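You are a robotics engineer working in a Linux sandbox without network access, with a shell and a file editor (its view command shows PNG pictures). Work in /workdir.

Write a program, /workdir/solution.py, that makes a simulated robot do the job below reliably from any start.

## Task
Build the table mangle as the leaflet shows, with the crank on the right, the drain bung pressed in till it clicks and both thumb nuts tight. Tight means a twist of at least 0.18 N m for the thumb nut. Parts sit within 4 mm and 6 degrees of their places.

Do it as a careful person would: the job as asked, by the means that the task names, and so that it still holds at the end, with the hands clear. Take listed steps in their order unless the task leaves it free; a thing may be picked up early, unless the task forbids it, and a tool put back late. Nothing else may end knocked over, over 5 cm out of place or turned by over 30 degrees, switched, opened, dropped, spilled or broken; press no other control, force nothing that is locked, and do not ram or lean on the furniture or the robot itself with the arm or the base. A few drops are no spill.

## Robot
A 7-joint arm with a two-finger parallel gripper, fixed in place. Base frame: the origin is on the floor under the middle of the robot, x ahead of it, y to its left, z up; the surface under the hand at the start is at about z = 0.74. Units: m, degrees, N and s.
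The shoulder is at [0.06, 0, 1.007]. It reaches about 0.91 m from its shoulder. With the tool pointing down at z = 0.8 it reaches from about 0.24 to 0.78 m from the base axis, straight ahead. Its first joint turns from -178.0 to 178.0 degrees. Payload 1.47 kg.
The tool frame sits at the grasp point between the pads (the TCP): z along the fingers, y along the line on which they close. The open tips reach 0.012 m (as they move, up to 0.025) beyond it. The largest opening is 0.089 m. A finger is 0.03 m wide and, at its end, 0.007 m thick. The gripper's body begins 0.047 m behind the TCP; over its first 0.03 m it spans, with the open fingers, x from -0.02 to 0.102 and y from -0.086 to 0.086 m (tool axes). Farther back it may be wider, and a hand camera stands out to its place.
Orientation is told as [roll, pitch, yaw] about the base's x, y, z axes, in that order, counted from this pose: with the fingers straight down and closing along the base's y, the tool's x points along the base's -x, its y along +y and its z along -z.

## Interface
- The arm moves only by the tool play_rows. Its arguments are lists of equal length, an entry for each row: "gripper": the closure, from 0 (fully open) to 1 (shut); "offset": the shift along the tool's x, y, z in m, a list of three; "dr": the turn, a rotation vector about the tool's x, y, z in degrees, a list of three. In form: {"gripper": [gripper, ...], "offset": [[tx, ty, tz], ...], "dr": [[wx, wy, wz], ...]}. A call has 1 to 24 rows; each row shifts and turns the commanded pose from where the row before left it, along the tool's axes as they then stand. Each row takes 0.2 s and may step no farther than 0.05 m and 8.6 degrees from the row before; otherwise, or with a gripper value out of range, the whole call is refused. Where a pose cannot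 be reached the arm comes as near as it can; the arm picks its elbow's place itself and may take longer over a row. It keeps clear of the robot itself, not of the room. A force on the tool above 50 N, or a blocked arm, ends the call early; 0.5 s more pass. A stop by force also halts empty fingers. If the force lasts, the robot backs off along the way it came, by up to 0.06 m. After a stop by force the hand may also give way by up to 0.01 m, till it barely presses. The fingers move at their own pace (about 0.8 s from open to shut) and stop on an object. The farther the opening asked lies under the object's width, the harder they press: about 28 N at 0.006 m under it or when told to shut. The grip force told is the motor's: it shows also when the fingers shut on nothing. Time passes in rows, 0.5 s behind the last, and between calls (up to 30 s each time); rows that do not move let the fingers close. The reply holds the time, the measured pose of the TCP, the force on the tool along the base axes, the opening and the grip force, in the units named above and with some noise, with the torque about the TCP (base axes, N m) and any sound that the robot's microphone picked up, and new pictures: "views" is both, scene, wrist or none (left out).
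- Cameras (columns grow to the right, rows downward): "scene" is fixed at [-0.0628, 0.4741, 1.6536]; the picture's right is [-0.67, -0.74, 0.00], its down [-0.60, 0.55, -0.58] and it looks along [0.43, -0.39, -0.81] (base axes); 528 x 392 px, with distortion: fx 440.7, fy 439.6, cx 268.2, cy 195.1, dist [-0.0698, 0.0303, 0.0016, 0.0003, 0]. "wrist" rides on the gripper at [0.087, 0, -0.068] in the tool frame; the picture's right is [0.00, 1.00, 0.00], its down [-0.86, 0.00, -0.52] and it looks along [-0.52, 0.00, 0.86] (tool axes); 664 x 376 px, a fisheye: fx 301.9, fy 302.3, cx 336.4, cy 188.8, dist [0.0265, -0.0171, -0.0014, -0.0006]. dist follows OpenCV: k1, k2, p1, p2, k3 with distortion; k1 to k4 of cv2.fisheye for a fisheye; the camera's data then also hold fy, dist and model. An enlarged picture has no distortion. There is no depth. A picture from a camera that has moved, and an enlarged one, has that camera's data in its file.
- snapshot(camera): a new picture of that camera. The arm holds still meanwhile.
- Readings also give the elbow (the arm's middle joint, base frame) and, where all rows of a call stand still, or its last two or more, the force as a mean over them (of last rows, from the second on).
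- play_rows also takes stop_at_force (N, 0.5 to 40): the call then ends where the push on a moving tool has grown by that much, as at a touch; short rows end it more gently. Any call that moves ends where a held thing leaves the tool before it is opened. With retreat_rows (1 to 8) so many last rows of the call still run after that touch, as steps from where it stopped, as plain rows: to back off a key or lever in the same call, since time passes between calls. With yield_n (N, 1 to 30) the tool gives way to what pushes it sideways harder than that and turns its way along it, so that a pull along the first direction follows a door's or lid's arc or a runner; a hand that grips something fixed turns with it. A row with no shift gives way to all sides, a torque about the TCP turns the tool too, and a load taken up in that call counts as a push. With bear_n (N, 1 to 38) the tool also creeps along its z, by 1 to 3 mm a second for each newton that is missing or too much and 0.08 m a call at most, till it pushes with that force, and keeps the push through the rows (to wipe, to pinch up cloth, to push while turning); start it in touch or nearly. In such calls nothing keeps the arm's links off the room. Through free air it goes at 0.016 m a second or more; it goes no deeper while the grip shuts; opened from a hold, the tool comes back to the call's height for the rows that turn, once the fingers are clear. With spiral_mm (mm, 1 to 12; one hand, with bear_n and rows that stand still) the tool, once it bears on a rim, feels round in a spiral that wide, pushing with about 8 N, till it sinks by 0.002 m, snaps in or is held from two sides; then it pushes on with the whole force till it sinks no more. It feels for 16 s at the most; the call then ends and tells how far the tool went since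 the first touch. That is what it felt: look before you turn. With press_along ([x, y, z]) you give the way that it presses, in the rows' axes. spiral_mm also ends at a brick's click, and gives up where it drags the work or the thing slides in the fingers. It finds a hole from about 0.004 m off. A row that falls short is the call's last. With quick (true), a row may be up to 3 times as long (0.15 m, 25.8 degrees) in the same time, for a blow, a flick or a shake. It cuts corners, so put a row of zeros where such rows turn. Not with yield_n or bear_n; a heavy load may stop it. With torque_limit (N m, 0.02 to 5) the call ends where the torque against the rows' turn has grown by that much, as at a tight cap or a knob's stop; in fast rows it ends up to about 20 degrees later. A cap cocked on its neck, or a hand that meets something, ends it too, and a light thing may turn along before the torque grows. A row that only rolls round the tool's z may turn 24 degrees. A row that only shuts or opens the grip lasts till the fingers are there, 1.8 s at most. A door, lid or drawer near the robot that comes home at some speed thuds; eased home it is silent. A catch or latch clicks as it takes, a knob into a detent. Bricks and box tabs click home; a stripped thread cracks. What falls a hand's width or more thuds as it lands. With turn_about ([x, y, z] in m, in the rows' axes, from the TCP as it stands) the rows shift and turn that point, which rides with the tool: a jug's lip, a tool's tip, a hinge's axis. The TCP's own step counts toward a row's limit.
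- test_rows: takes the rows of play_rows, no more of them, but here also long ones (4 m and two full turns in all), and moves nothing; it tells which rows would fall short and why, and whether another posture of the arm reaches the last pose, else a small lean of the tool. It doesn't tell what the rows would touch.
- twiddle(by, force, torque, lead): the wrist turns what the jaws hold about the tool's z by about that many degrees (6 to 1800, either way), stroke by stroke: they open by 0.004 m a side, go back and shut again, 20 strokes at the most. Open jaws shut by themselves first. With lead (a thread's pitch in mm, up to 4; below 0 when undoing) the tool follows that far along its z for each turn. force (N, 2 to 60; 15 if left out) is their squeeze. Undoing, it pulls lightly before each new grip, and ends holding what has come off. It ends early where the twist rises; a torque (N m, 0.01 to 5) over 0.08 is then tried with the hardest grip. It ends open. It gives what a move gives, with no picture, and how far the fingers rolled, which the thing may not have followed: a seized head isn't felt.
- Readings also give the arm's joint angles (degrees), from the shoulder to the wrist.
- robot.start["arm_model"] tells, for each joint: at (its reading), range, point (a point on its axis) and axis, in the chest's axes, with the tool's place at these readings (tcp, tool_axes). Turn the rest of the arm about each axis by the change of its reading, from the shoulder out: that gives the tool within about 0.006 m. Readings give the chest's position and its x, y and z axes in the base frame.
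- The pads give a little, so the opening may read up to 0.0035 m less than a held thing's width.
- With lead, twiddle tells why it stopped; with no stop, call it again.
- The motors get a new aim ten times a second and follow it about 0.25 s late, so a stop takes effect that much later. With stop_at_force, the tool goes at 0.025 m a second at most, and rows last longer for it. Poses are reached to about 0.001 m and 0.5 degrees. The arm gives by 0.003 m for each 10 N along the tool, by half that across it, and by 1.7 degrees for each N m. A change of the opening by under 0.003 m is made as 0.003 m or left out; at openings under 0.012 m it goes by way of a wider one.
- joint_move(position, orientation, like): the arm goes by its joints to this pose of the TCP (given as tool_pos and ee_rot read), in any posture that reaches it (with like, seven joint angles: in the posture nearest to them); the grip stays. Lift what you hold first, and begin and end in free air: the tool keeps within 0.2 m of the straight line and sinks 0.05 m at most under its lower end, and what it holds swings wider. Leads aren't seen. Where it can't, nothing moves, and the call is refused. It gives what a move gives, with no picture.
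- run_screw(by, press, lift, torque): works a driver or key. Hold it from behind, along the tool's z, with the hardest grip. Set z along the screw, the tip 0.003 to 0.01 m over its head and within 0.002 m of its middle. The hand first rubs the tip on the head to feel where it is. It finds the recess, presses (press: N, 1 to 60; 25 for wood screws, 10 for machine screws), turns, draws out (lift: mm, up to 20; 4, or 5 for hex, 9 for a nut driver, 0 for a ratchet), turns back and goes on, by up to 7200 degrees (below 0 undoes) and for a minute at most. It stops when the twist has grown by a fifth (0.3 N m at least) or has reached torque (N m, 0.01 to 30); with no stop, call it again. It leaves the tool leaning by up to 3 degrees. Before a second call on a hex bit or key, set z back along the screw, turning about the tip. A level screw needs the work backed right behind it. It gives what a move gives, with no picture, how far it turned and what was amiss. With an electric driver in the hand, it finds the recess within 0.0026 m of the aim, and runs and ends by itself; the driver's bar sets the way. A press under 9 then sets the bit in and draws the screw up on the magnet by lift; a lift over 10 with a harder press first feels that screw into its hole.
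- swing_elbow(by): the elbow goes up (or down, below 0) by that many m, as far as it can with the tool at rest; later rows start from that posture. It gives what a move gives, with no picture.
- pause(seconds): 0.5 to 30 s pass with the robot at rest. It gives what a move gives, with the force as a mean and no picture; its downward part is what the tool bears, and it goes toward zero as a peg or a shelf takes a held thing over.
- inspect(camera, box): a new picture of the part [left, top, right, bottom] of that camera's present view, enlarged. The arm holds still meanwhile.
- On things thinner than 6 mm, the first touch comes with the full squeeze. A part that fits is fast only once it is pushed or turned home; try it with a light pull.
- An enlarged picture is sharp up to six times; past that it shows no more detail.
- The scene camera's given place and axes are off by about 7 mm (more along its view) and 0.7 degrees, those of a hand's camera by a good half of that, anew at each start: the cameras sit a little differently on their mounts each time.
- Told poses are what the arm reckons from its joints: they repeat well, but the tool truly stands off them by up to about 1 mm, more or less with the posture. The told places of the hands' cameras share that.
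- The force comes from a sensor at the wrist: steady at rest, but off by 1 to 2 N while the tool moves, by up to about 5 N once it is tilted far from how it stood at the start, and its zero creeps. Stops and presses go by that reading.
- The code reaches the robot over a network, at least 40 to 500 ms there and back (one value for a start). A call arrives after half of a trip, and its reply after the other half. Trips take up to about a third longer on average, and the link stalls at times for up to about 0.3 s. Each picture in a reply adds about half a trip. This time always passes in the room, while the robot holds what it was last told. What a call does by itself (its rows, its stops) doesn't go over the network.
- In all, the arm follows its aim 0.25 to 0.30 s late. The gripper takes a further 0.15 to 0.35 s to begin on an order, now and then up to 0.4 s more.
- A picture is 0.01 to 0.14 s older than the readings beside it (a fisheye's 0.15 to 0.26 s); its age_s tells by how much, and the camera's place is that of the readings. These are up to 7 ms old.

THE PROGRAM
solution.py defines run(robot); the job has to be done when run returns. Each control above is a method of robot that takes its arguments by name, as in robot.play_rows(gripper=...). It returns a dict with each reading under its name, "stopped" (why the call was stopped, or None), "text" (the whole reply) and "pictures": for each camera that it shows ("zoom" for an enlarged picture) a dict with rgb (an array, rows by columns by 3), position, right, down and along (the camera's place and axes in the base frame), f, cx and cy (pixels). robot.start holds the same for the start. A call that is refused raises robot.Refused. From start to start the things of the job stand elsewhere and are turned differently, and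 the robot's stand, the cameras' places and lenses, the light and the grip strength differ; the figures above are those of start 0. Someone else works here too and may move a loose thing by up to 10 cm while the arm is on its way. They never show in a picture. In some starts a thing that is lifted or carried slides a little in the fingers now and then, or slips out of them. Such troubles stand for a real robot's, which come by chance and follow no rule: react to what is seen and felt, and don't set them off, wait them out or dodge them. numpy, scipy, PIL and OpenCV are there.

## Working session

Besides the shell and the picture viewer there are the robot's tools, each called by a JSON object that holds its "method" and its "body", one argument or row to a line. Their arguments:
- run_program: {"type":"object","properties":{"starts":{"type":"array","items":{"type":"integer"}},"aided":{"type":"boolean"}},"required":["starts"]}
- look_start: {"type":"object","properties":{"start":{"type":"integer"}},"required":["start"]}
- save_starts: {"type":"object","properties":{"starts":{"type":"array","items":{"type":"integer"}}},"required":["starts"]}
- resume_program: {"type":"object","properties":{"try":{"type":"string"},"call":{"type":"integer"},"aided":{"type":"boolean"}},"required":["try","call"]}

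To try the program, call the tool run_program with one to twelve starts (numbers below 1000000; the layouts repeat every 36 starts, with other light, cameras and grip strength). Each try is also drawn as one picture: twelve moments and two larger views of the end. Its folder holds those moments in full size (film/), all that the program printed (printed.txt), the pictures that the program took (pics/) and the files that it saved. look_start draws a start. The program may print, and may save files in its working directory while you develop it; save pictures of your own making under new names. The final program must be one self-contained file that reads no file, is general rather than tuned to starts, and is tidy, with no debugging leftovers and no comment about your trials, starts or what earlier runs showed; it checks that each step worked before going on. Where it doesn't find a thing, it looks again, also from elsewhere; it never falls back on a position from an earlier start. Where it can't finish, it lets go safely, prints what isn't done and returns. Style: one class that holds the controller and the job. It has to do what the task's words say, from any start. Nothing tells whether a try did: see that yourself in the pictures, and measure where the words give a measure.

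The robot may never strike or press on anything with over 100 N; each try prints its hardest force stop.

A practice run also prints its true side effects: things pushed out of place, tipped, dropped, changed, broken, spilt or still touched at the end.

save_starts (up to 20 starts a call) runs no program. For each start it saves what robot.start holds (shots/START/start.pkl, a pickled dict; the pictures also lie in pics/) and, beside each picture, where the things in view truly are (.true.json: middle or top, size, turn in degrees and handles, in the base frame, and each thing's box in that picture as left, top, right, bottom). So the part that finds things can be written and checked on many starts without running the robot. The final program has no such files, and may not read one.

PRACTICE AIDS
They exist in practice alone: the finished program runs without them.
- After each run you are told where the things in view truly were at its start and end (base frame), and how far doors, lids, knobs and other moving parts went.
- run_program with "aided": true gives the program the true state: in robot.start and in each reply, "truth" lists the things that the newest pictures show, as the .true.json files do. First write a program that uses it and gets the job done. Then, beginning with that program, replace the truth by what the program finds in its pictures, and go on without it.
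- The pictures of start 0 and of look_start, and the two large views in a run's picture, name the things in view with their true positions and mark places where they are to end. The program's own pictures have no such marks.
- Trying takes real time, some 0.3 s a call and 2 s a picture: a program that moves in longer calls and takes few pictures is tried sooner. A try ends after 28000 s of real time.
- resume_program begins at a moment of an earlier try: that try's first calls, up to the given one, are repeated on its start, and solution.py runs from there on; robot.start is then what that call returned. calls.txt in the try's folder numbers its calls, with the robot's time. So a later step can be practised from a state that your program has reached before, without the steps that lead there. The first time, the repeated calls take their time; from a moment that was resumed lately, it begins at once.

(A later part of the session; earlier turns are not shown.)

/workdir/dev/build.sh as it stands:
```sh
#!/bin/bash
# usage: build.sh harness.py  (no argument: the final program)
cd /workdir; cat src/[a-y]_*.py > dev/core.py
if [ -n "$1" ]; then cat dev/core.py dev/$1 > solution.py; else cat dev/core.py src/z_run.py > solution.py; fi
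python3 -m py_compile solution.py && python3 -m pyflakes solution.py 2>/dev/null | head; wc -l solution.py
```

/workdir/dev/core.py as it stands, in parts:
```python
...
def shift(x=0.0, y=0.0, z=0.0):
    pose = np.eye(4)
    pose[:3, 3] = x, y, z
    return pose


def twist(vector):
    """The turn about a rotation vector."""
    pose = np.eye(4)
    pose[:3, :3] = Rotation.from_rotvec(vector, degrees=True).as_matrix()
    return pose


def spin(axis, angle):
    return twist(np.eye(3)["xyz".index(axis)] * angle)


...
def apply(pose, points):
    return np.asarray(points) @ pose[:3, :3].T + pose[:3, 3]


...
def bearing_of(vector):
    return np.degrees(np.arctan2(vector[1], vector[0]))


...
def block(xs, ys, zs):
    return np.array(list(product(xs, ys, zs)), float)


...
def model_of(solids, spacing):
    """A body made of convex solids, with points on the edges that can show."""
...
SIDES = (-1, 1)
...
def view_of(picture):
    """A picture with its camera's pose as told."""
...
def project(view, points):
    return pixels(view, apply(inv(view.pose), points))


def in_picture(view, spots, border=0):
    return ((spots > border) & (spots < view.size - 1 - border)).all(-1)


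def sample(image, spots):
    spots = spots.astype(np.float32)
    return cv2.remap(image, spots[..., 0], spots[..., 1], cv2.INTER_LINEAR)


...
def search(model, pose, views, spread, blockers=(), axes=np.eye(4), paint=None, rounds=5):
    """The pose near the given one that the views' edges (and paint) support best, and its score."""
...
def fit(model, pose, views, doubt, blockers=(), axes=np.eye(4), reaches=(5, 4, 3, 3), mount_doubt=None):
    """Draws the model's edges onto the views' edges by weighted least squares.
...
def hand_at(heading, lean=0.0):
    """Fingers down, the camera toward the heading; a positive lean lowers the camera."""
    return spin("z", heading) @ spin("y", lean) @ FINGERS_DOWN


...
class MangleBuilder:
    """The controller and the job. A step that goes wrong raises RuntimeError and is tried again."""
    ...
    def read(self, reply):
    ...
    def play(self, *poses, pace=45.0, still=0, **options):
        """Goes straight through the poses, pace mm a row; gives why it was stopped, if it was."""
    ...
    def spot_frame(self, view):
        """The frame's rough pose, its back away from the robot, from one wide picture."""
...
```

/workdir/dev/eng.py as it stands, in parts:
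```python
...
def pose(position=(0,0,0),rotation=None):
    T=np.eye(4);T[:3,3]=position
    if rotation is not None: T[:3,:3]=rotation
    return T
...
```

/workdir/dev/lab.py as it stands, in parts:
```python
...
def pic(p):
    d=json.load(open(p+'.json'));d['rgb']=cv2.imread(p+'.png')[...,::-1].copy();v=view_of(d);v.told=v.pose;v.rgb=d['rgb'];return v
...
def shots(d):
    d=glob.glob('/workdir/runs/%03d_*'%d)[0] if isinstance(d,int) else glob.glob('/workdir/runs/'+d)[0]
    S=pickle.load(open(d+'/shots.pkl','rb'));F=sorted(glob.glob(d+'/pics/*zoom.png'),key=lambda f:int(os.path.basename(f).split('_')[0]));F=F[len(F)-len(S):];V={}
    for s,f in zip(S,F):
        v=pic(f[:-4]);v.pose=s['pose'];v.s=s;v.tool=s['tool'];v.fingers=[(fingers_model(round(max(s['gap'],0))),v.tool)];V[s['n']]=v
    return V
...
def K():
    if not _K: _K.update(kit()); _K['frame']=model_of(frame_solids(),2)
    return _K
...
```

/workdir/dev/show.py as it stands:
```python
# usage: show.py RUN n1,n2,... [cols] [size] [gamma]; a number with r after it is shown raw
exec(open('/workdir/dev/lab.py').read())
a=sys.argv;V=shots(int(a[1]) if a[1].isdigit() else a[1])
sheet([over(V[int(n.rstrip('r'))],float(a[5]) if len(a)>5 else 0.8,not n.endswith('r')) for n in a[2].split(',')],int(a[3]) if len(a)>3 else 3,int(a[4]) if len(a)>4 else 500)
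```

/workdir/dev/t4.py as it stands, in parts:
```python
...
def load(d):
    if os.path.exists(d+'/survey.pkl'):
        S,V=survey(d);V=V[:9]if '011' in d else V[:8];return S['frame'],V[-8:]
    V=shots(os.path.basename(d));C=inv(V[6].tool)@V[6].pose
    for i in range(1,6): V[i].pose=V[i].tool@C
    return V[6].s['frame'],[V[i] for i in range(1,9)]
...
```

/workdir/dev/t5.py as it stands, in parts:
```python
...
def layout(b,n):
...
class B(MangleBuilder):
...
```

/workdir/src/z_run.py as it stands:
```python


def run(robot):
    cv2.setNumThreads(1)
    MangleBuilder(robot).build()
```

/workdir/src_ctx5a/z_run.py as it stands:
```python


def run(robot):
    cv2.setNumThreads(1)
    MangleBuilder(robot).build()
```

```bash
cd /workdir; cut -c1-220 runs/025*/log.txt | head -70
```

```text
  693 /workdir/runs/025_start0
  693 == 13 fit_guard () call 375 real 0
  697   plan cost 2.9 lift 0.0 take [269.5 154.5 0.2 | -0.4 0.8 -0.0] grip [0.0 0.0 59.7 | 180.0 0.0 0.0] 0.1s
  705    sink 30.9 left 0.0 F [0.6 0.3 0.4] 
  709   picked pic 2 merit 1.19 firm 0.90 moved [-0.6 0.1 1.3 | 0.6 0.3 -0.1] gap 4.8 F [-0.2  0.6 -0.2] grip 26.5
  713   FORCED
  715   SLIP guard after 7.3 s, 165 mm [179.7 133.3 122.4 | -4.5 3.3 60.0] call 389
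  715   FORGET guard [179.7 133.3 122.4 | -4.5 3.3 60.0] pic 2 merit 1.19 firm 0.90
  715 SAY Trouble: the guard slipped out of the fingers. pic 2 call 389
  723    ROBOT the wrist leant on something, up to 7 N / hardest press of base, trunk or arm so far: 37 N / stops so far: 1
  723    frame 0.74 606 [0.0 0.1 0.2 | 0.0 0.0 0.0]
  723   seat guard pic 3 merit 0.14 sup 0.53 n 289 off 4.1 [0.4 54.4 13.2 | 1.0 -0.2 0.1]
  726    ROBOT hardest press of base, trunk or arm so far: 37 N / stops so far: 1
  731    ROBOT hardest press of base, trunk or arm so far: 37 N / stops so far: 1
  735    ROBOT hardest press of base, trunk or arm so far: 37 N / stops so far: 1
  739    ROBOT hardest press of base, trunk or arm so far: 37 N / stops so far: 1
  739     match guard 1.46 sup 0.94 n 982 [196.5 138.4 11.7 | -44.0 -24.9 35.8] pics [4, 5, 6, 7]
  739   stock () {'fallen': True} ['guard[196.5 138.4 11.7 | -44.0 -24.9 35.8]'] missing [] 1.9s
  745    ROBOT hardest press of base, trunk or arm so far: 37 N / stops so far: 1
  749    ROBOT hardest press of base, trunk or arm so far: 37 N / stops so far: 1
  753    ROBOT hardest press of base, trunk or arm so far: 37 N / stops so far: 1
  753   FORGET guard [196.5 138.4 11.7 | -44.0 -24.9 35.8] pic 10 merit 0.51 firm 0.30
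  753     match guard 1.44 sup 0.94 n 934 [196.3 138.2 11.8 | 31.3 -55.7 -130.5] pics [8, 9, 10]
  758    ROBOT hardest press of base, trunk or arm so far: 37 N / stops so far: 1
  758   plan None 0.2s
  758   plan cost 10.5 lift 0.0 take [196.3 138.2 11.8 | -44.0 -24.7 35.9] grip [-26.4 -21.5 30.0 | -89.8 -7.9 7.9] 0.2s
  763    ROBOT hardest press of base, trunk or arm so far: 37 N / stops so far: 1
  764    ROBOT hardest press of base, trunk or arm so far: 37 N / stops so far: 1
  766    ROBOT hardest press of base, trunk or arm so far: 37 N / stops so far: 1
  768    ROBOT hardest press of base, trunk or arm so far: 37 N / stops so far: 1
  768    sink 25.8 left 0.0 F [ 0.   1.7 -0.3] 
  770    ROBOT hardest press of base, trunk or arm so far: 37 N / stops so far: 1
  771    ROBOT hardest press of base, trunk or arm so far: 37 N / stops so far: 1
  772    ROBOT hardest press of base, trunk or arm so far: 37 N / stops so far: 1
  772   picked pic 12 merit 1.42 firm 0.77 moved [0.0 -0.1 0.3 | 0.4 0.0 -0.0] gap 60.0 F [ 0.1  1.8 -0.9] grip 27.3
  777    ROBOT hardest press of base, trunk or arm so far: 37 N / stops so far: 1
  777    hold guard pic 13 0.98 171 [ 0.1 -0.3  0.5] [0.  0.1 0.3] alt 0.98/0.95 [ 0.  -0.3  0.6] [-0.  0.  0.]
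  779    ROBOT hardest press of base, trunk or arm so far: 37 N / stops so far: 1
  780    ROBOT hardest press of base, trunk or arm so far: 37 N / stops so far: 1
  783    ROBOT hardest press of base, trunk or arm so far: 37 N / stops so far: 1
  783    sink 17.0 left 0.0 F [0.3 0.2 0.2] [270.1 178.0 16.8 | -0.2 -127.5 127.0]
  783    carried 11.8 s 184 mm
  784    ROBOT hardest press of base, trunk or arm so far: 37 N / stops so far: 1
  785    ROBOT hardest press of base, trunk or arm so far: 37 N / stops so far: 1
  786    ROBOT hardest press of base, trunk or arm so far: 37 N / stops so far: 1
  791    ROBOT hardest press of base, trunk or arm so far: 37 N / stops so far: 1
  791   plan cost 9.9 lift 0.0 take [269.1 179.6 11.9 | 58.0 -0.3 -0.2] grip [0.0 0.0 62.7 | 180.0 0.0 0.0] 0.0s
  795    ROBOT hardest press of base, trunk or arm so far: 37 N / stops so far: 1
  797    ROBOT hardest press of base, trunk or arm so far: 37 N / stops so far: 1
  799    ROBOT hardest press of base, trunk or arm so far: 37 N / stops so far: 1
  799    sink 26.4 left 0.0 F [-0.2  2.4 -0.8] 
  800    ROBOT hardest press of base, trunk or arm so far: 37 N / stops so far: 1
  801    ROBOT hardest press of base, trunk or arm so far: 37 N / stops so far: 1
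  802    ROBOT hardest press of base, trunk or arm so far: 37 N / stops so far: 1
  806    ROBOT hardest press of base, trunk or arm so far: 37 N / stops so far: 1
  808    ROBOT hardest press of base, trunk or arm so far: 37 N / stops so far: 1
  809    ROBOT hardest press of base, trunk or arm so far: 37 N / stops so far: 1
  809    hold guard pic 15 0.63 141 [-0.7  0.7  1.7] [ 0.  -2.3 -0.5] alt 0.46/0.63 [-0.7  0.7  1.7] [ 0. -2. -0.]
  809    frame 0.73 301 [0.1 -0.3 0.0 | 0.0 0.0 -0.0]
  811    ROBOT hardest press of base, trunk or arm so far: 37 N / stops so far: 1
  812    ROBOT hardest press of base, trunk or arm so far: 37 N / stops so far: 1
  814    ROBOT hardest press of base, trunk or arm so far: 37 N / stops so far: 1
  816    ROBOT hardest press of base, trunk or arm so far: 37 N / stops so far: 1
  817    ROBOT hardest press of base, trunk or arm so far: 37 N / stops so far: 1
  818    ROBOT hardest press of base, trunk or arm so far: 37 N / stops so far: 1
  820    ROBOT hardest press of base, trunk or arm so far: 37 N / stops so far: 1
  821    ROBOT hardest press of base, trunk or arm so far: 37 N / stops so far: 1
  824    ROBOT hardest press of base, trunk or arm so far: 37 N / stops so far: 1
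  825    ROBOT hardest press of base, trunk or arm so far: 37 N / stops so far: 1
  830    ROBOT hardest press of base, trunk or arm so far: 37 N / stops so far: 1
```

```bash
cd /workdir; grep -l 'leant\|hardest' runs/*/log.txt; grep -v hardest runs/025*/log.txt | sed -n '27,75p' | cut -c1-200; sed -n '388,396p' runs/025*/calls.txt | cut -c1-250; ls runs/025*/ runs/025*/film
```

```text
runs/025_start0/log.txt
  830    frame 0.57 460 [-0.5 0.5 -0.3 | 0.0 0.0 -0.0]
  830   seat guard pic 16 merit 0.07 sup 0.31 n 290 off 5.3 [-0.0 52.7 13.2 | 0.1 -0.2 -0.0]
  830 SAY Trouble: the guard is not in its place. pic 16 call 450
  837    frame 0.47 603 [0.2 -0.1 -0.2 | 0.0 0.0 0.0]
  837   seat guard pic 17 merit 0.04 sup 0.18 n 278 off 4.6 [-0.7 53.4 12.9 | 0.1 0.1 0.9]
  853     match guard 1.30 sup 0.90 n 600 [-8.1 63.9 -12.7 | -0.7 8.8 -0.3] pics [18, 19, 20, 21]
  853   stock () {'fallen': True} [] missing ['guard'] 2.1s
  865   stock () {} ['guard[-1.8 63.7 13.5 | -2.4 0.4 -0.1]'] missing [] 0.3s
  869   plan None 0.5s
  869   plan None 0.0s
  869   FORGET guard [-1.8 63.7 13.5 | -2.4 0.4 -0.1] pic 25 merit 0.82 firm 0.48
  869 SAY Trouble: the hand has no room to take the guard. pic 25 call 471
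  878    frame 0.47 606 [0.2 0.2 -0.1 | 0.0 0.0 0.0]
  878   seat guard pic 26 merit 0.03 sup 0.23 n 230 off 4.9 [1.6 62.4 12.8 | -0.2 0.4 -0.1]
  894     match guard 1.15 sup 0.87 n 673 [3.2 64.8 -0.3 | 0.0 0.1 -0.1] pics [27, 28, 29, 30]
  894   stock () {'fallen': True} [] missing ['guard'] 2.0s
  906   stock () {} ['guard[-0.1 62.5 11.2 | -3.2 0.1 -0.1]'] missing [] 0.3s
  910   plan None 0.4s
  910   plan None 0.0s
  910   FORGET guard [-0.1 62.5 11.2 | -3.2 0.1 -0.1] pic 34 merit 1.06 firm 0.72
  910 SAY Trouble: the hand has no room to take the guard. pic 34 call 492
  917    frame 0.45 604 [0.1 -0.1 0.0 | 0.0 0.0 0.0]
  917   seat guard pic 35 merit 0.02 sup 0.15 n 221 off 4.0 [2.0 61.2 12.4 | -0.3 -0.1 -1.1]
  933     match guard 1.14 sup 0.86 n 673 [3.1 65.5 -0.3 | 0.5 0.1 -0.1] pics [36, 37, 38, 39]
  933   stock () {'fallen': True} [] missing ['guard'] 1.9s
  945   stock () {} [] missing ['guard'] 0.4s
  957   stock () {} [] missing ['guard'] 0.5s
  957     match guard 1.23 sup 0.96 n 992 [3.0 75.5 1.0 | 10.0 -0.0 -0.0] pics [38, 39, 40, 41, 42, 43, 44, 45]
  957   stock () {'fallen': True} ['guard[3.0 75.5 1.0 | 10.0 -0.0 -0.0]'] missing [] 2.2s
  971   FORGET guard [3.0 75.5 1.0 | 10.0 -0.0 -0.0] pic 48 merit 0.33 firm 0.37
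  971     match guard 1.08 sup 0.96 n 954 [3.6 75.4 1.9 | 9.9 -0.3 0.0] pics [46, 47, 48]
  977   plan None 0.4s
  977   plan None 0.0s
  977   FORGET guard [3.6 75.4 1.9 | 9.9 -0.3 0.0] pic 49 merit 1.52 firm 0.99
  977 SAY Trouble: the hand has no room to take the guard. pic 49 call 525
  984    frame 0.46 600 [0.1 -0.0 -0.0 | 0.0 0.0 0.0]
  984   seat guard pic 50 merit 0.02 sup 0.11 n 268 off 3.2 [1.2 60.7 13.3 | 0.0 0.5 -0.3]
 1000     match guard 1.20 sup 0.96 n 993 [3.4 75.2 0.7 | 9.8 0.1 -0.2] pics [51, 52, 53, 54]
 1000   stock () {'fallen': True} ['guard[3.4 75.2 0.7 | 9.8 0.1 -0.2]'] missing [] 2.0s
 1014   FORGET guard [3.4 75.2 0.7 | 9.8 0.1 -0.2] pic 57 merit 0.31 firm 0.31
 1014     match guard 1.06 sup 0.95 n 952 [3.0 75.5 2.8 | 9.8 -0.0 -0.0] pics [55, 56, 57]
 1019   plan None 0.5s
 1019   plan None 0.0s
 1019   FORGET guard [3.0 75.5 2.8 | 9.8 -0.0 -0.0] pic 58 merit 1.53 firm 1.00
 1019 SAY Trouble: the hand has no room to take the guard. pic 58 call 546
 1027    frame 0.47 617 [-0.4 0.2 -0.0 | 0.0 0.0 0.0]
 1027   seat guard pic 59 merit 0.01 sup 0.10 n 273 off 3.2 [1.5 60.7 13.1 | 0.1 0.5 -1.0]
 1043     match guard 0.93 sup 0.72 n 961 [3.4 65.9 -0.2 | 1.1 0.3 -0.2] pics [60, 61, 62, 63]
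 1043   stock () {'fallen': True} [] missing ['guard'] 2.1s
388 714.1 s play_rows
389 715.1 s play_rows
390 716.7 s play_rows
391 718.1 s play_rows
392 719.7 s joint_move
393 722.9 s play_rows
394 723.0 s inspect
395 726.5 s play_rows
396 726.5 s inspect
runs/025_start0/:
calls.txt
film
film.png
log.txt
pics
printed.txt
shots.pkl
solution.py
state_13.pkl

runs/025_start0/film:
00_693s.png
01_731s.png
02_770s.png
03_770s.png
04_811s.png
05_853s.png
06_900s.png
07_951s.png
08_1006s.png
09_1006s.png
10_1061s.png
11_1102s.png
```

View /workdir/runs/025_start0/film.png

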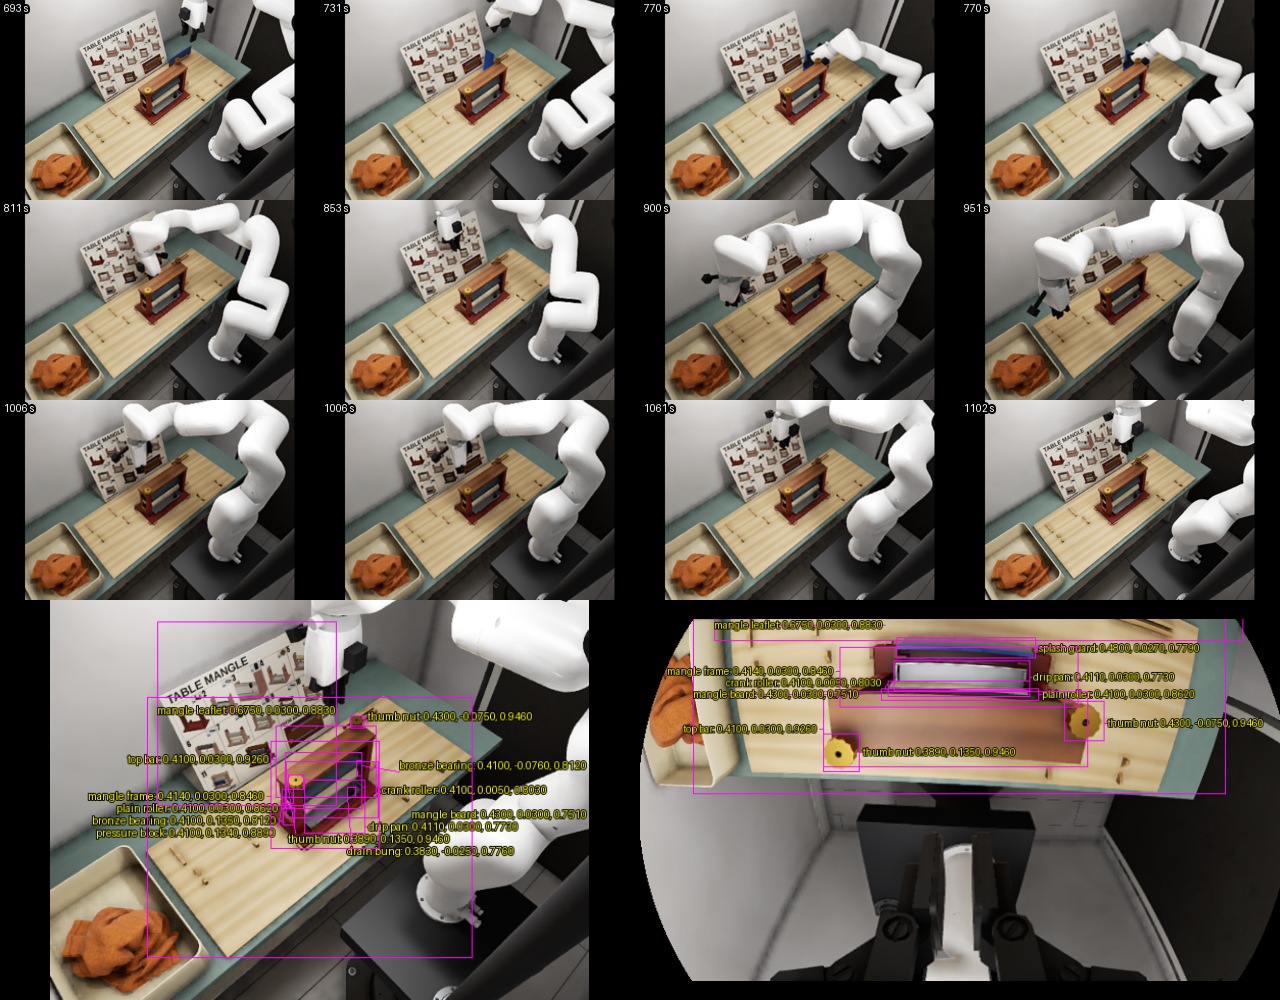

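```bash
cd /workdir; python3 dev/show.py 025_start0 14,15,16,4 2 520; cat > solution.py <<'E'
import numpy as np
def run(robot):
    s=robot.start
    print({k:s[k] for k in ('tool_pos','ee_rot','joint angles','elbow')})
    r=robot.joint_move(position=[0.399,0.029,1.11],orientation=[0,0,-175.8],like=[4.2,-20,0,90,0,110,0])
    print(r['text'])
E
```

```text
(no output)
```

{"method": "resume_program", "body": {
  "try": "025_start0",
  "call": 391
}}

```text
start 0: the program ran to its end; ended at 720 s after 1 calls; force stops 0; side effects: none; picture: runs/026_start0/film.png
truly, at the start (base frame, m): drip pan middle [0.33, 0.32, 0.759], turned -90.0 degrees; crank roller middle [0.319, -0.222, 0.771], turned 0.0 degrees; plain roller middle [0.45, 0.3, 0.776], turned -7.0 degrees; bronze bearing middle [0.425, -0.15, 0.762], turned -90.0 degrees; pressure block middle [0.522, -0.268, 0.765], turned 176.0 degrees; pressure spring middle [0.516, -0.139, 0.76], turned 144.0 degrees; bronze bearing middle [0.435, -0.227, 0.762], turned 41.0 degrees; pressure block middle [0.397, -0.294, 0.765], turned 174.0 degrees; pressure spring middle [0.385, -0.229, 0.76], turned 107.0 degrees; top bar middle [0.53, 0.305, 0.763], turned -90.0 degrees; splash guard middle [0.565, -0.24, 0.779], turned -90.0 degrees; thumb nut middle [0.514, -0.201, 0.757], turned 12.0 degrees; thumb nut middle [0.495, -0.33, 0.757], turned -90.0 degrees; drain bung middle [0.3, 0.092, 0.757], turned 50.0 degrees; mangle leaflet middle [0.675, 0.03, 0.883], turned -90.0 degrees; mangle frame middle [0.414, 0.03, 0.846], turned -90.0 degrees
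truly, at the end (base frame, m): drip pan middle [0.411, 0.03, 0.773], turned -90.0 degrees; crank roller middle [0.41, 0.005, 0.803], turned 180.0 degrees; plain roller middle [0.41, 0.03, 0.862], turned -178.0 degrees; bronze bearing middle [0.41, -0.076, 0.812], turned -90.0 degrees; pressure block middle [0.41, -0.075, 0.889], turned -90.0 degrees; bronze bearing middle [0.41, 0.135, 0.812], turned 90.0 degrees; pressure block middle [0.41, 0.134, 0.889], turned -90.0 degrees; top bar middle [0.41, 0.03, 0.926], turned 90.0 degrees; splash guard middle [0.564, -0.149, 0.781], turned -48.0 degrees; thumb nut middle [0.431, -0.075, 0.946], turned -33.0 degrees; thumb nut middle [0.39, 0.135, 0.946], turned -69.0 degrees; drain bung middle [0.384, -0.025, 0.776], turned 42.0 degrees; mangle leaflet middle [0.675, 0.03, 0.883], turned -90.0 degrees; mangle frame middle [0.414, 0.03, 0.846], turned -90.0 degrees
{'tool_pos': [0.549, -0.1502, 1.1095], 'ee_rot': [1.9, -4.6, 150.1], 'joint angles': [110.2, -49.9, -78.7, 73.0, -50.6, 113.9, 44.5], 'elbow': [0.1832, -0.1859, 1.2042]}
time: 719.7
tool_pos: [0.4834, -0.1417, 1.1874]
ee_rot: [-5.6, 3.2, 159.1]
ft_force: [0.0, 0.9, 0.4]
torque: [-0.09, 0.01, -0.01]
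finger_gap: 0.0
grip_force: 22.4
joint angles: [87.1, -45.5, -61.3, 83.6, -40.5, 108.9, 35.3]
elbow: [0.096, -0.193, 1.23]
the wrist leant on something, up to 46 N
chest position: [0.0002, -0.0, 1.0072]
chest axes: [[1.0, 0.0, -0.0001], [0.0, 1.0, 0.0], [0.0001, 0.0, 1.0]]
stops so far: 1
stopped: the arm was blocked; the commanded pose is now the measured one
```

```bash
cd /workdir; ls runs/026_start0/film; python3 - <<'E'
import cv2,glob,numpy as np
f=sorted(glob.glob('/workdir/runs/026_start0/film/*'))
a=[cv2.imread(x) for x in (f[0],f[-1])]
print(a[0].shape)
cv2.imwrite('/tmp/b.png',np.hstack(a))
E
```

```text
00_693s.png
01_693s.png
02_693s.png
03_693s.png
04_693s.png
05_693s.png
06_720s.png
07_720s.png
08_720s.png
09_720s.png
10_720s.png
11_720s.png
(400, 640, 3)
```

View /tmp/a.png

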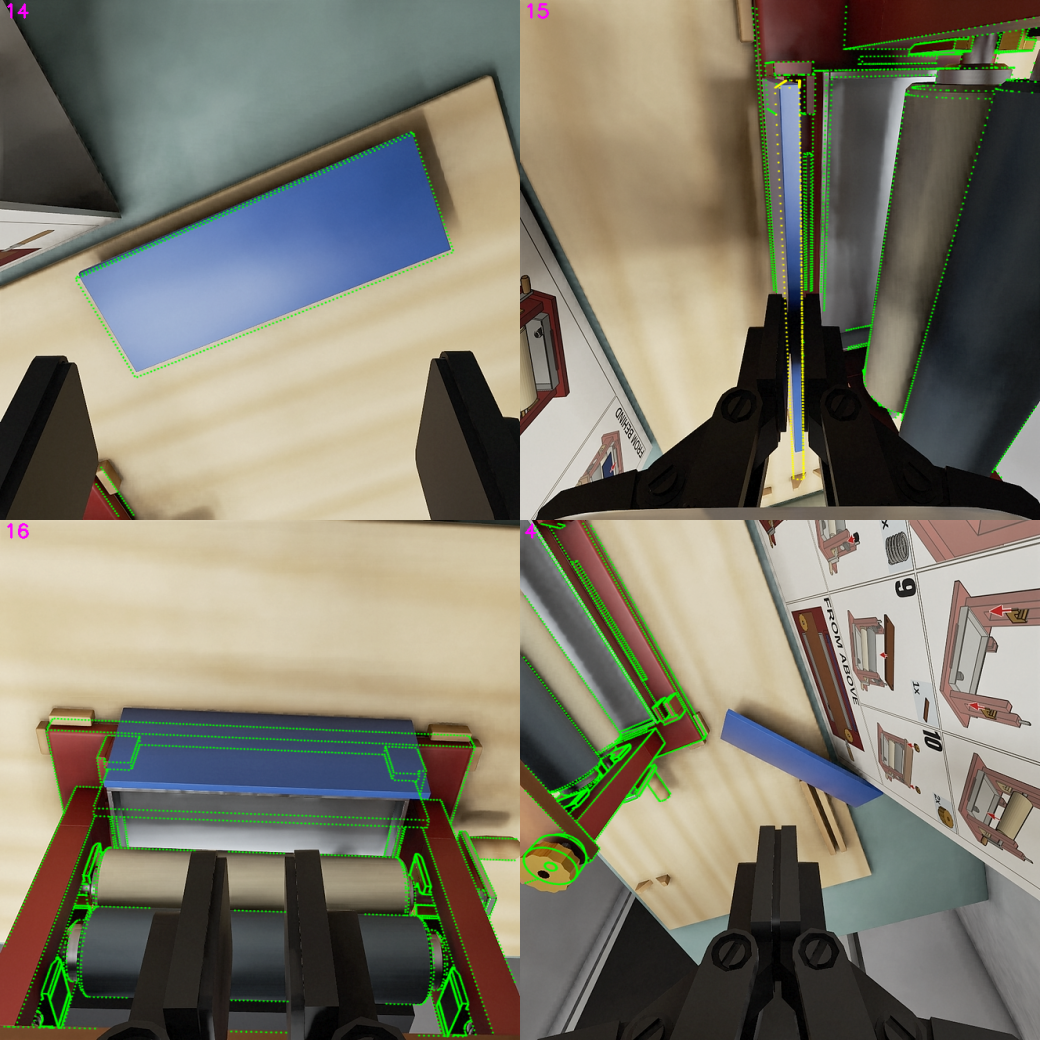

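View /workdir/runs/026_start0/film.png

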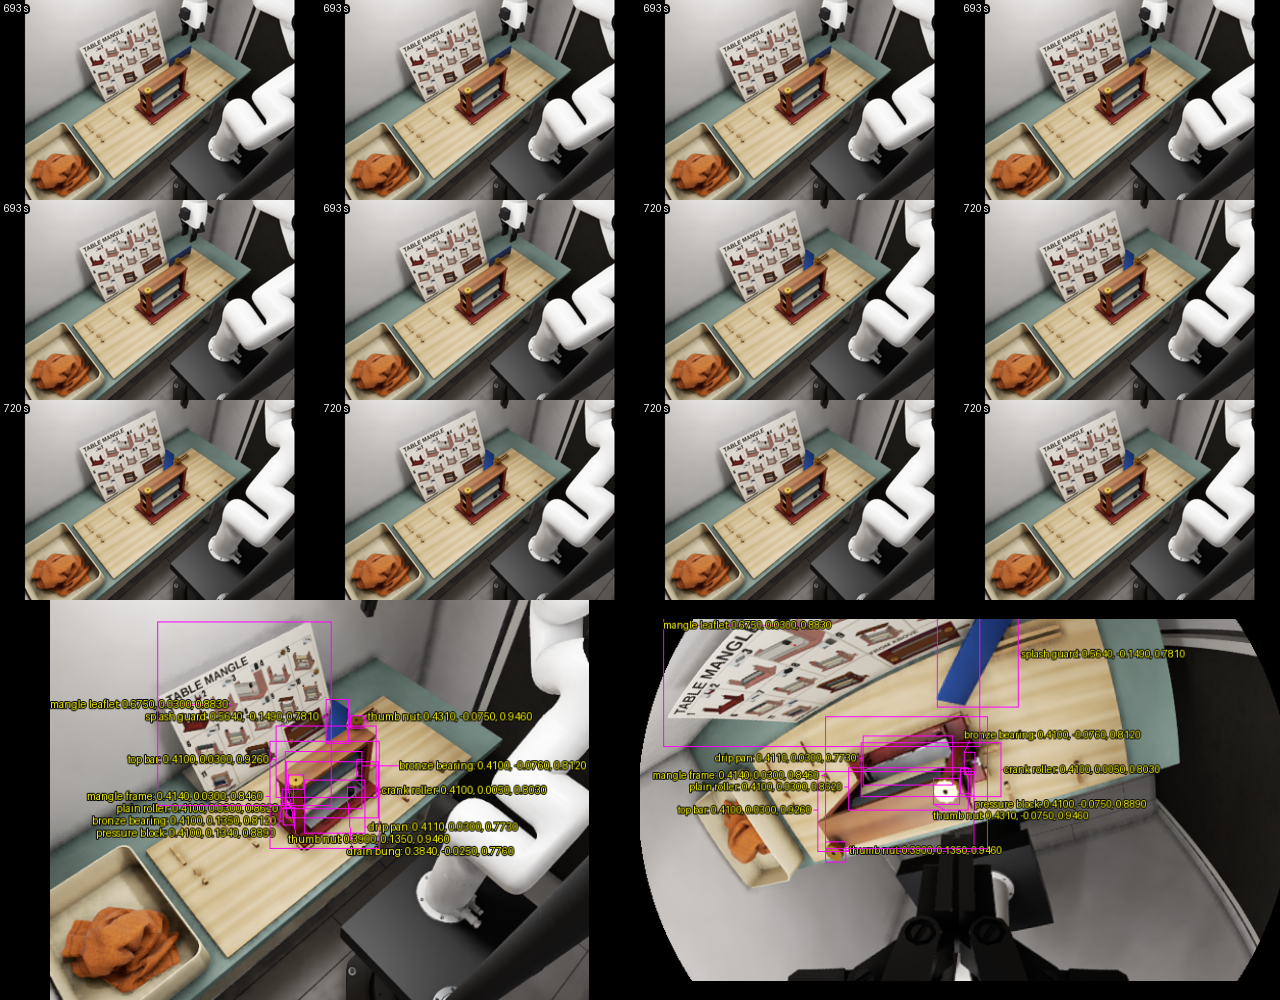

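```bash
cd /workdir; dev/build.sh >/dev/null; cp dev/core.py solution.py; cat >> solution.py <<'E'
def run(robot):
    b=MangleBuilder(robot); b.frame=b.spot_frame(view_of(robot.start['pictures']['scene'])); az=bearing_of(b.frame[:3,3])
    b.play(spin('z',az)@shift(500,0,1100)@hand_at(180)); 
    b.play(spin('z',az)@shift(560,0,1130)@hand_at(180,80),still=2); print(b.reply['joint angles'],b.reply['stopped'])
    robot.snapshot(camera='wrist')
E
```

```text
(no output)
```

{"method": "run_program", "body": {
  "starts": [0,4]
}}

```text
start 0: the program ran to its end; ended at 5 s after 3 calls; force stops 0; side effects: none; picture: runs/027_start0/film.png
truly, at the start (base frame, m): drip pan middle [0.33, 0.32, 0.759], turned -90.0 degrees; crank roller middle [0.319, -0.222, 0.771], turned 0.0 degrees; plain roller middle [0.45, 0.3, 0.776], turned -7.0 degrees; bronze bearing middle [0.425, -0.15, 0.762], turned -90.0 degrees; pressure block middle [0.522, -0.268, 0.765], turned 176.0 degrees; pressure spring middle [0.516, -0.139, 0.76], turned 144.0 degrees; bronze bearing middle [0.435, -0.227, 0.762], turned 41.0 degrees; pressure block middle [0.397, -0.294, 0.765], turned 174.0 degrees; pressure spring middle [0.385, -0.229, 0.76], turned 107.0 degrees; top bar middle [0.53, 0.305, 0.763], turned -90.0 degrees; splash guard middle [0.565, -0.24, 0.779], turned -90.0 degrees; thumb nut middle [0.514, -0.201, 0.757], turned 12.0 degrees; thumb nut middle [0.495, -0.33, 0.757], turned -90.0 degrees; drain bung middle [0.3, 0.092, 0.757], turned 50.0 degrees; mangle leaflet middle [0.675, 0.03, 0.883], turned -90.0 degrees; mangle frame middle [0.414, 0.03, 0.846], turned -90.0 degrees
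truly, at the end (base frame, m): drip pan middle [0.33, 0.32, 0.759], turned -90.0 degrees; crank roller middle [0.319, -0.222, 0.771], turned 0.0 degrees; plain roller middle [0.45, 0.3, 0.776], turned -7.0 degrees; bronze bearing middle [0.425, -0.15, 0.762], turned -90.0 degrees; pressure block middle [0.522, -0.268, 0.765], turned 176.0 degrees; pressure spring middle [0.516, -0.139, 0.76], turned 144.0 degrees; bronze bearing middle [0.435, -0.227, 0.762], turned 41.0 degrees; pressure block middle [0.397, -0.294, 0.765], turned 174.0 degrees; pressure spring middle [0.385, -0.229, 0.76], turned 107.0 degrees; top bar middle [0.53, 0.305, 0.763], turned -90.0 degrees; splash guard middle [0.565, -0.24, 0.779], turned -90.0 degrees; thumb nut middle [0.514, -0.201, 0.757], turned 12.0 degrees; thumb nut middle [0.495, -0.33, 0.757], turned -90.0 degrees; drain bung middle [0.3, 0.092, 0.757], turned 50.0 degrees; mangle leaflet middle [0.675, 0.03, 0.883], turned -90.0 degrees; mangle frame middle [0.414, 0.03, 0.846], turned -90.0 degrees
[68.5, -52.8, -56.1, 144.1, -135.0, 32.0, -81.1] None

start 4: the program ran to its end; ended at 6 s after 3 calls; force stops 0; side effects: none; picture: runs/027_start4/film.png
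truly, at the start (base frame, m): drip pan middle [0.526, -0.055, 0.759], turned 47.0 degrees; crank roller middle [0.14, -0.453, 0.771], turned -45.0 degrees; plain roller middle [0.601, -0.177, 0.776], turned -45.0 degrees; bronze bearing middle [0.285, -0.48, 0.762], turned -2.0 degrees; pressure block middle [0.151, -0.547, 0.765], turned -33.0 degrees; pressure spring middle [0.355, -0.539, 0.76], turned 76.0 degrees; bronze bearing middle [0.274, -0.574, 0.762], turned 44.0 degrees; pressure block middle [0.115, -0.582, 0.765], turned 131.0 degrees; pressure spring middle [0.305, -0.598, 0.76], turned 110.0 degrees; top bar middle [0.661, -0.23, 0.763], turned -135.0 degrees; splash guard middle [0.301, -0.64, 0.779], turned -135.0 degrees; thumb nut middle [0.203, -0.583, 0.757], turned -171.0 degrees; thumb nut middle [0.187, -0.654, 0.757], turned -135.0 degrees; drain bung middle [0.396, -0.143, 0.757], turned 98.0 degrees
truly, at the end (base frame, m): drip pan middle [0.526, -0.055, 0.759], turned 47.0 degrees; crank roller middle [0.14, -0.453, 0.771], turned -45.0 degrees; plain roller middle [0.601, -0.177, 0.776], turned -45.0 degrees; bronze bearing middle [0.285, -0.48, 0.762], turned -2.0 degrees; pressure block middle [0.151, -0.547, 0.765], turned -33.0 degrees; pressure spring middle [0.355, -0.539, 0.76], turned 76.0 degrees; bronze bearing middle [0.274, -0.574, 0.762], turned 44.0 degrees; pressure block middle [0.115, -0.582, 0.765], turned 131.0 degrees; pressure spring middle [0.305, -0.598, 0.76], turned 110.0 degrees; top bar middle [0.661, -0.23, 0.763], turned -135.0 degrees; splash guard middle [0.301, -0.64, 0.779], turned -135.0 degrees; thumb nut middle [0.203, -0.583, 0.757], turned -171.0 degrees; thumb nut middle [0.187, -0.654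, 0.757], turned -135.0 degrees; drain bung middle [0.396, -0.143, 0.757], turned 98.0 degrees; mangle frame middle [0.385, -0.342, 0.846], turned -135.0 degrees; mangle leaflet middle [0.569, -0.527, 0.883], turned -135.0 degrees
[11.8, -26.3, -50.3, 152.3, 17.3, -39.2, 147.9] None
```

```bash
cd /workdir; ls runs/027*/pics; python3 - <<'E'
import cv2,glob,numpy as np
a=[cv2.imread(sorted(glob.glob(d+'/pics/*wrist.png'))[-1])[::-1,::-1] for d in sorted(glob.glob('/workdir/runs/027*'))]
s=[cv2.resize(cv2.imread('/workdir/shots/%d/pics/000_scene.png'%n),(221,164)) for n in range(36)]
cv2.imwrite('/tmp/a.png',np.hstack(a)); cv2.imwrite('/tmp/b.png',np.vstack([np.hstack(s[i:i+6]) for i in range(0,36,6)]))
E
```

```text
runs/027_start0/pics:
000_scene.json
000_scene.png
000_wrist.json
000_wrist.png
003_wrist.json
003_wrist.png

runs/027_start4/pics:
000_scene.json
000_scene.png
000_wrist.json
000_wrist.png
004_wrist.json
004_wrist.png
```

View /tmp/a.png

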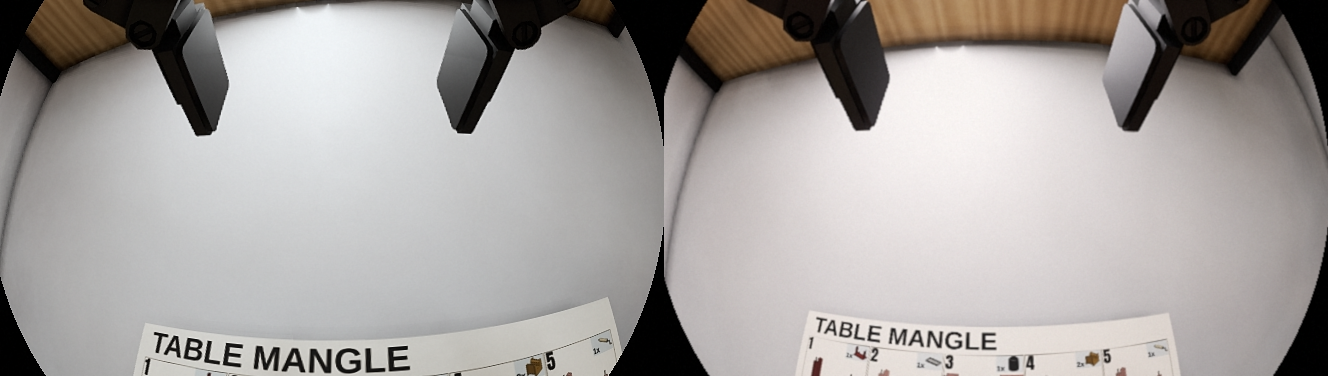

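View /tmp/b.png

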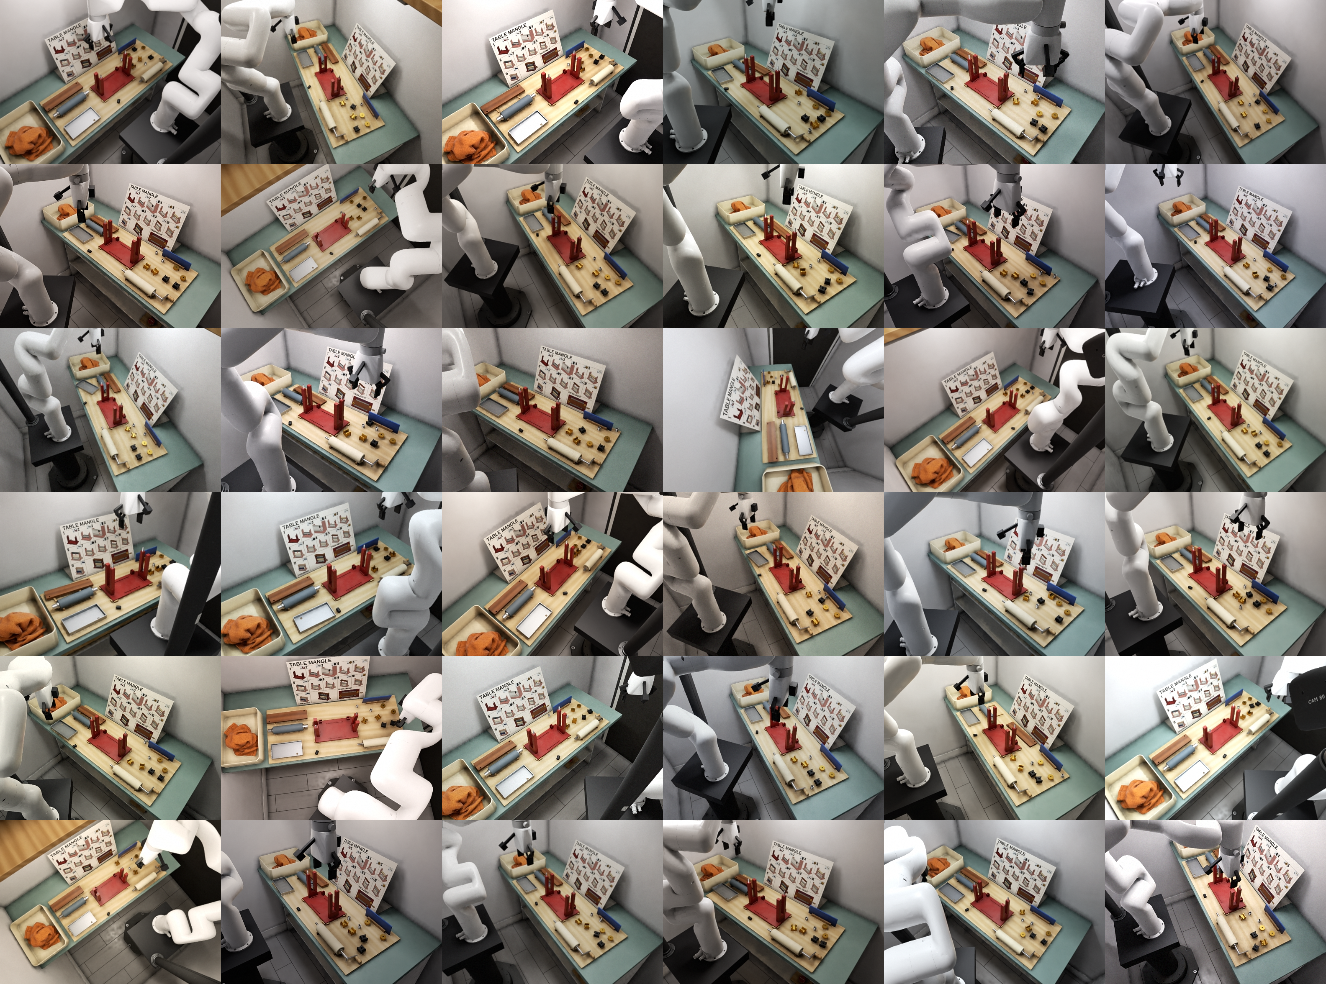

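```bash
cd /workdir; cat > dev/t11.py <<'E'
import sys; sys.argv=['','[]']
exec(open('/workdir/dev/t5.py').read()); FLIP=0
def frame(n):
    class R: start=pickle.load(open(f'/workdir/shots/{n}/start.pkl','rb'))
    b=B(R);layout(b,n); return b.frame
def wood_edge(v,F,pts_of):
    r,g,b=cv2.split(v.tone); m=((r-b)>0.45).astype(np.float32)
    return m
res={}
views=[(pic(sorted(glob.glob('/workdir/runs/027_start%d/pics/*wrist.png'%n))[-1][:-4]),frame(n)) for n in (0,4)]
def score(views,Y,Z,d):
    out=[]
    for v,F in views:
        r,g,b=cv2.split(v.tone); m=((r-b)>0.4).astype(np.float32)
        P=np.c_[np.arange(-600,601,20.),np.full(61,Y),np.full(61,Z)]
        a,c=project(v,apply(F,P+d)),project(v,apply(F,P-d)); ok=in_picture(v,a,2)&in_picture(v,c,2)&(apply(inv(v.pose)@F,P)[:,2]>0)
        out.append((sample(m,a[None])-sample(m,c[None]))[0][ok].sum())
    return out
R=sorted(((sum(score(views,Y,Z,np.array([0,-4,4.]))),Y,Z) for Y in range(280,460,5) for Z in range(600,950,5)),reverse=True); print(R[:6])
views=[(pic('/workdir/shots/%d/pics/000_scene'%n),frame(n)) for n in (7,30,16,1)]
for v,F in views: print(apply(inv(F),v.pose[:3,3]).round())
for Z in range(700,860,20):
    R=sorted(((sum(s:=score(views[:2],Y,Z,np.array([0,4,0.]))),Y,s) for Y in range(-50,250,4)),reverse=True); print(Z,R[0])
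print(apply(inv(frame(0)),[483,-142,1187]))
E
python3 dev/t11.py
```

```text
[(np.float32(57.51172), 315, 685), (np.float32(56.85742), 325, 695), (np.float32(56.41992), 320, 690), (np.float32(55.625), 330, 700), (np.float32(55.375), 325, 690), (np.float32(54.785156), 305, 670)]
[-191. -280. 1060.]
[-188. -255. 1086.]
[-469. -411.  915.]
[ 610. -255.  871.]
700 (np.float32(14.0), 26, [np.float32(0.0), np.float32(14.0)])
720 (np.float32(14.0), 14, [np.float32(0.0), np.float32(14.0)])
740 (np.float32(13.0), -2, [np.float32(0.0), np.float32(13.0)])
760 (np.float32(12.0), -18, [np.float32(0.0), np.float32(12.0)])
780 (np.float32(12.0), -30, [np.float32(0.0), np.float32(12.0)])
800 (np.float32(10.0), -46, [np.float32(0.0), np.float32(10.0)])
820 (np.float32(0.0), 246, [np.float32(0.0), np.float32(0.0)])
840 (np.float32(0.0), 246, [np.float32(0.0), np.float32(0.0)])
[172.  73. 438.]
```

```bash
cd /workdir; cat > dev/t9.py <<'E'
exec(open('/workdir/dev/lab.py').read())
V=shots('025_start0'); F=V[4].s['frame']; g=F@shift(270,154.3,0)
vs=[V[n] for n in (4,5,6,7,8,9,10,24,33)]
bl=[(K()['guard'].model,F@shift(196.5,138.4,11.7)@twist([-44,-24.9,35.8]))]
res=[]
for I in (3,4):
  for W in (10,11,12):
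    for H in range(10,21,1):
        m=model_of([block((-60,60),(s*I,s*W),(0,H)) for s in SIDES],1)
        p,sc=search(m,g,vs,(1.5,1,0,0,0,.5),bl,spin('z',bearing_of(g[:3,0])),rounds=3)
        res.append((round(float(sc),3),I,W,H,(inv(F)@p)[:2,3].round(1).tolist()))
print(*sorted(res)[::-1][:8],sep='\n')
fl=fit(K()['guard'].model,F@shift(270,178,18)@twist([-0.2,-127.5,127]),[V[14]],(3,3,6,1,1,2),reaches=(9,7,5,4,3,3)); print((inv(F)@fl.pose)[:3,3],fl.support)
E
python3 dev/t9.py
```

```text
(0.722, 3, 11, 13, [270.2, 154.2])
(0.713, 3, 11, 14, [270.1, 154.2])
(0.711, 3, 11, 12, [270.1, 154.2])
(0.708, 3, 11, 15, [270.1, 154.2])
(0.707, 3, 11, 11, [270.0, 154.1])
(0.705, 4, 11, 14, [270.1, 154.1])
(0.701, 4, 11, 13, [270.1, 154.1])
(0.699, 4, 11, 12, [270.1, 154.1])
[269.93568521 178.40053122  16.34252361] 0.7375
```

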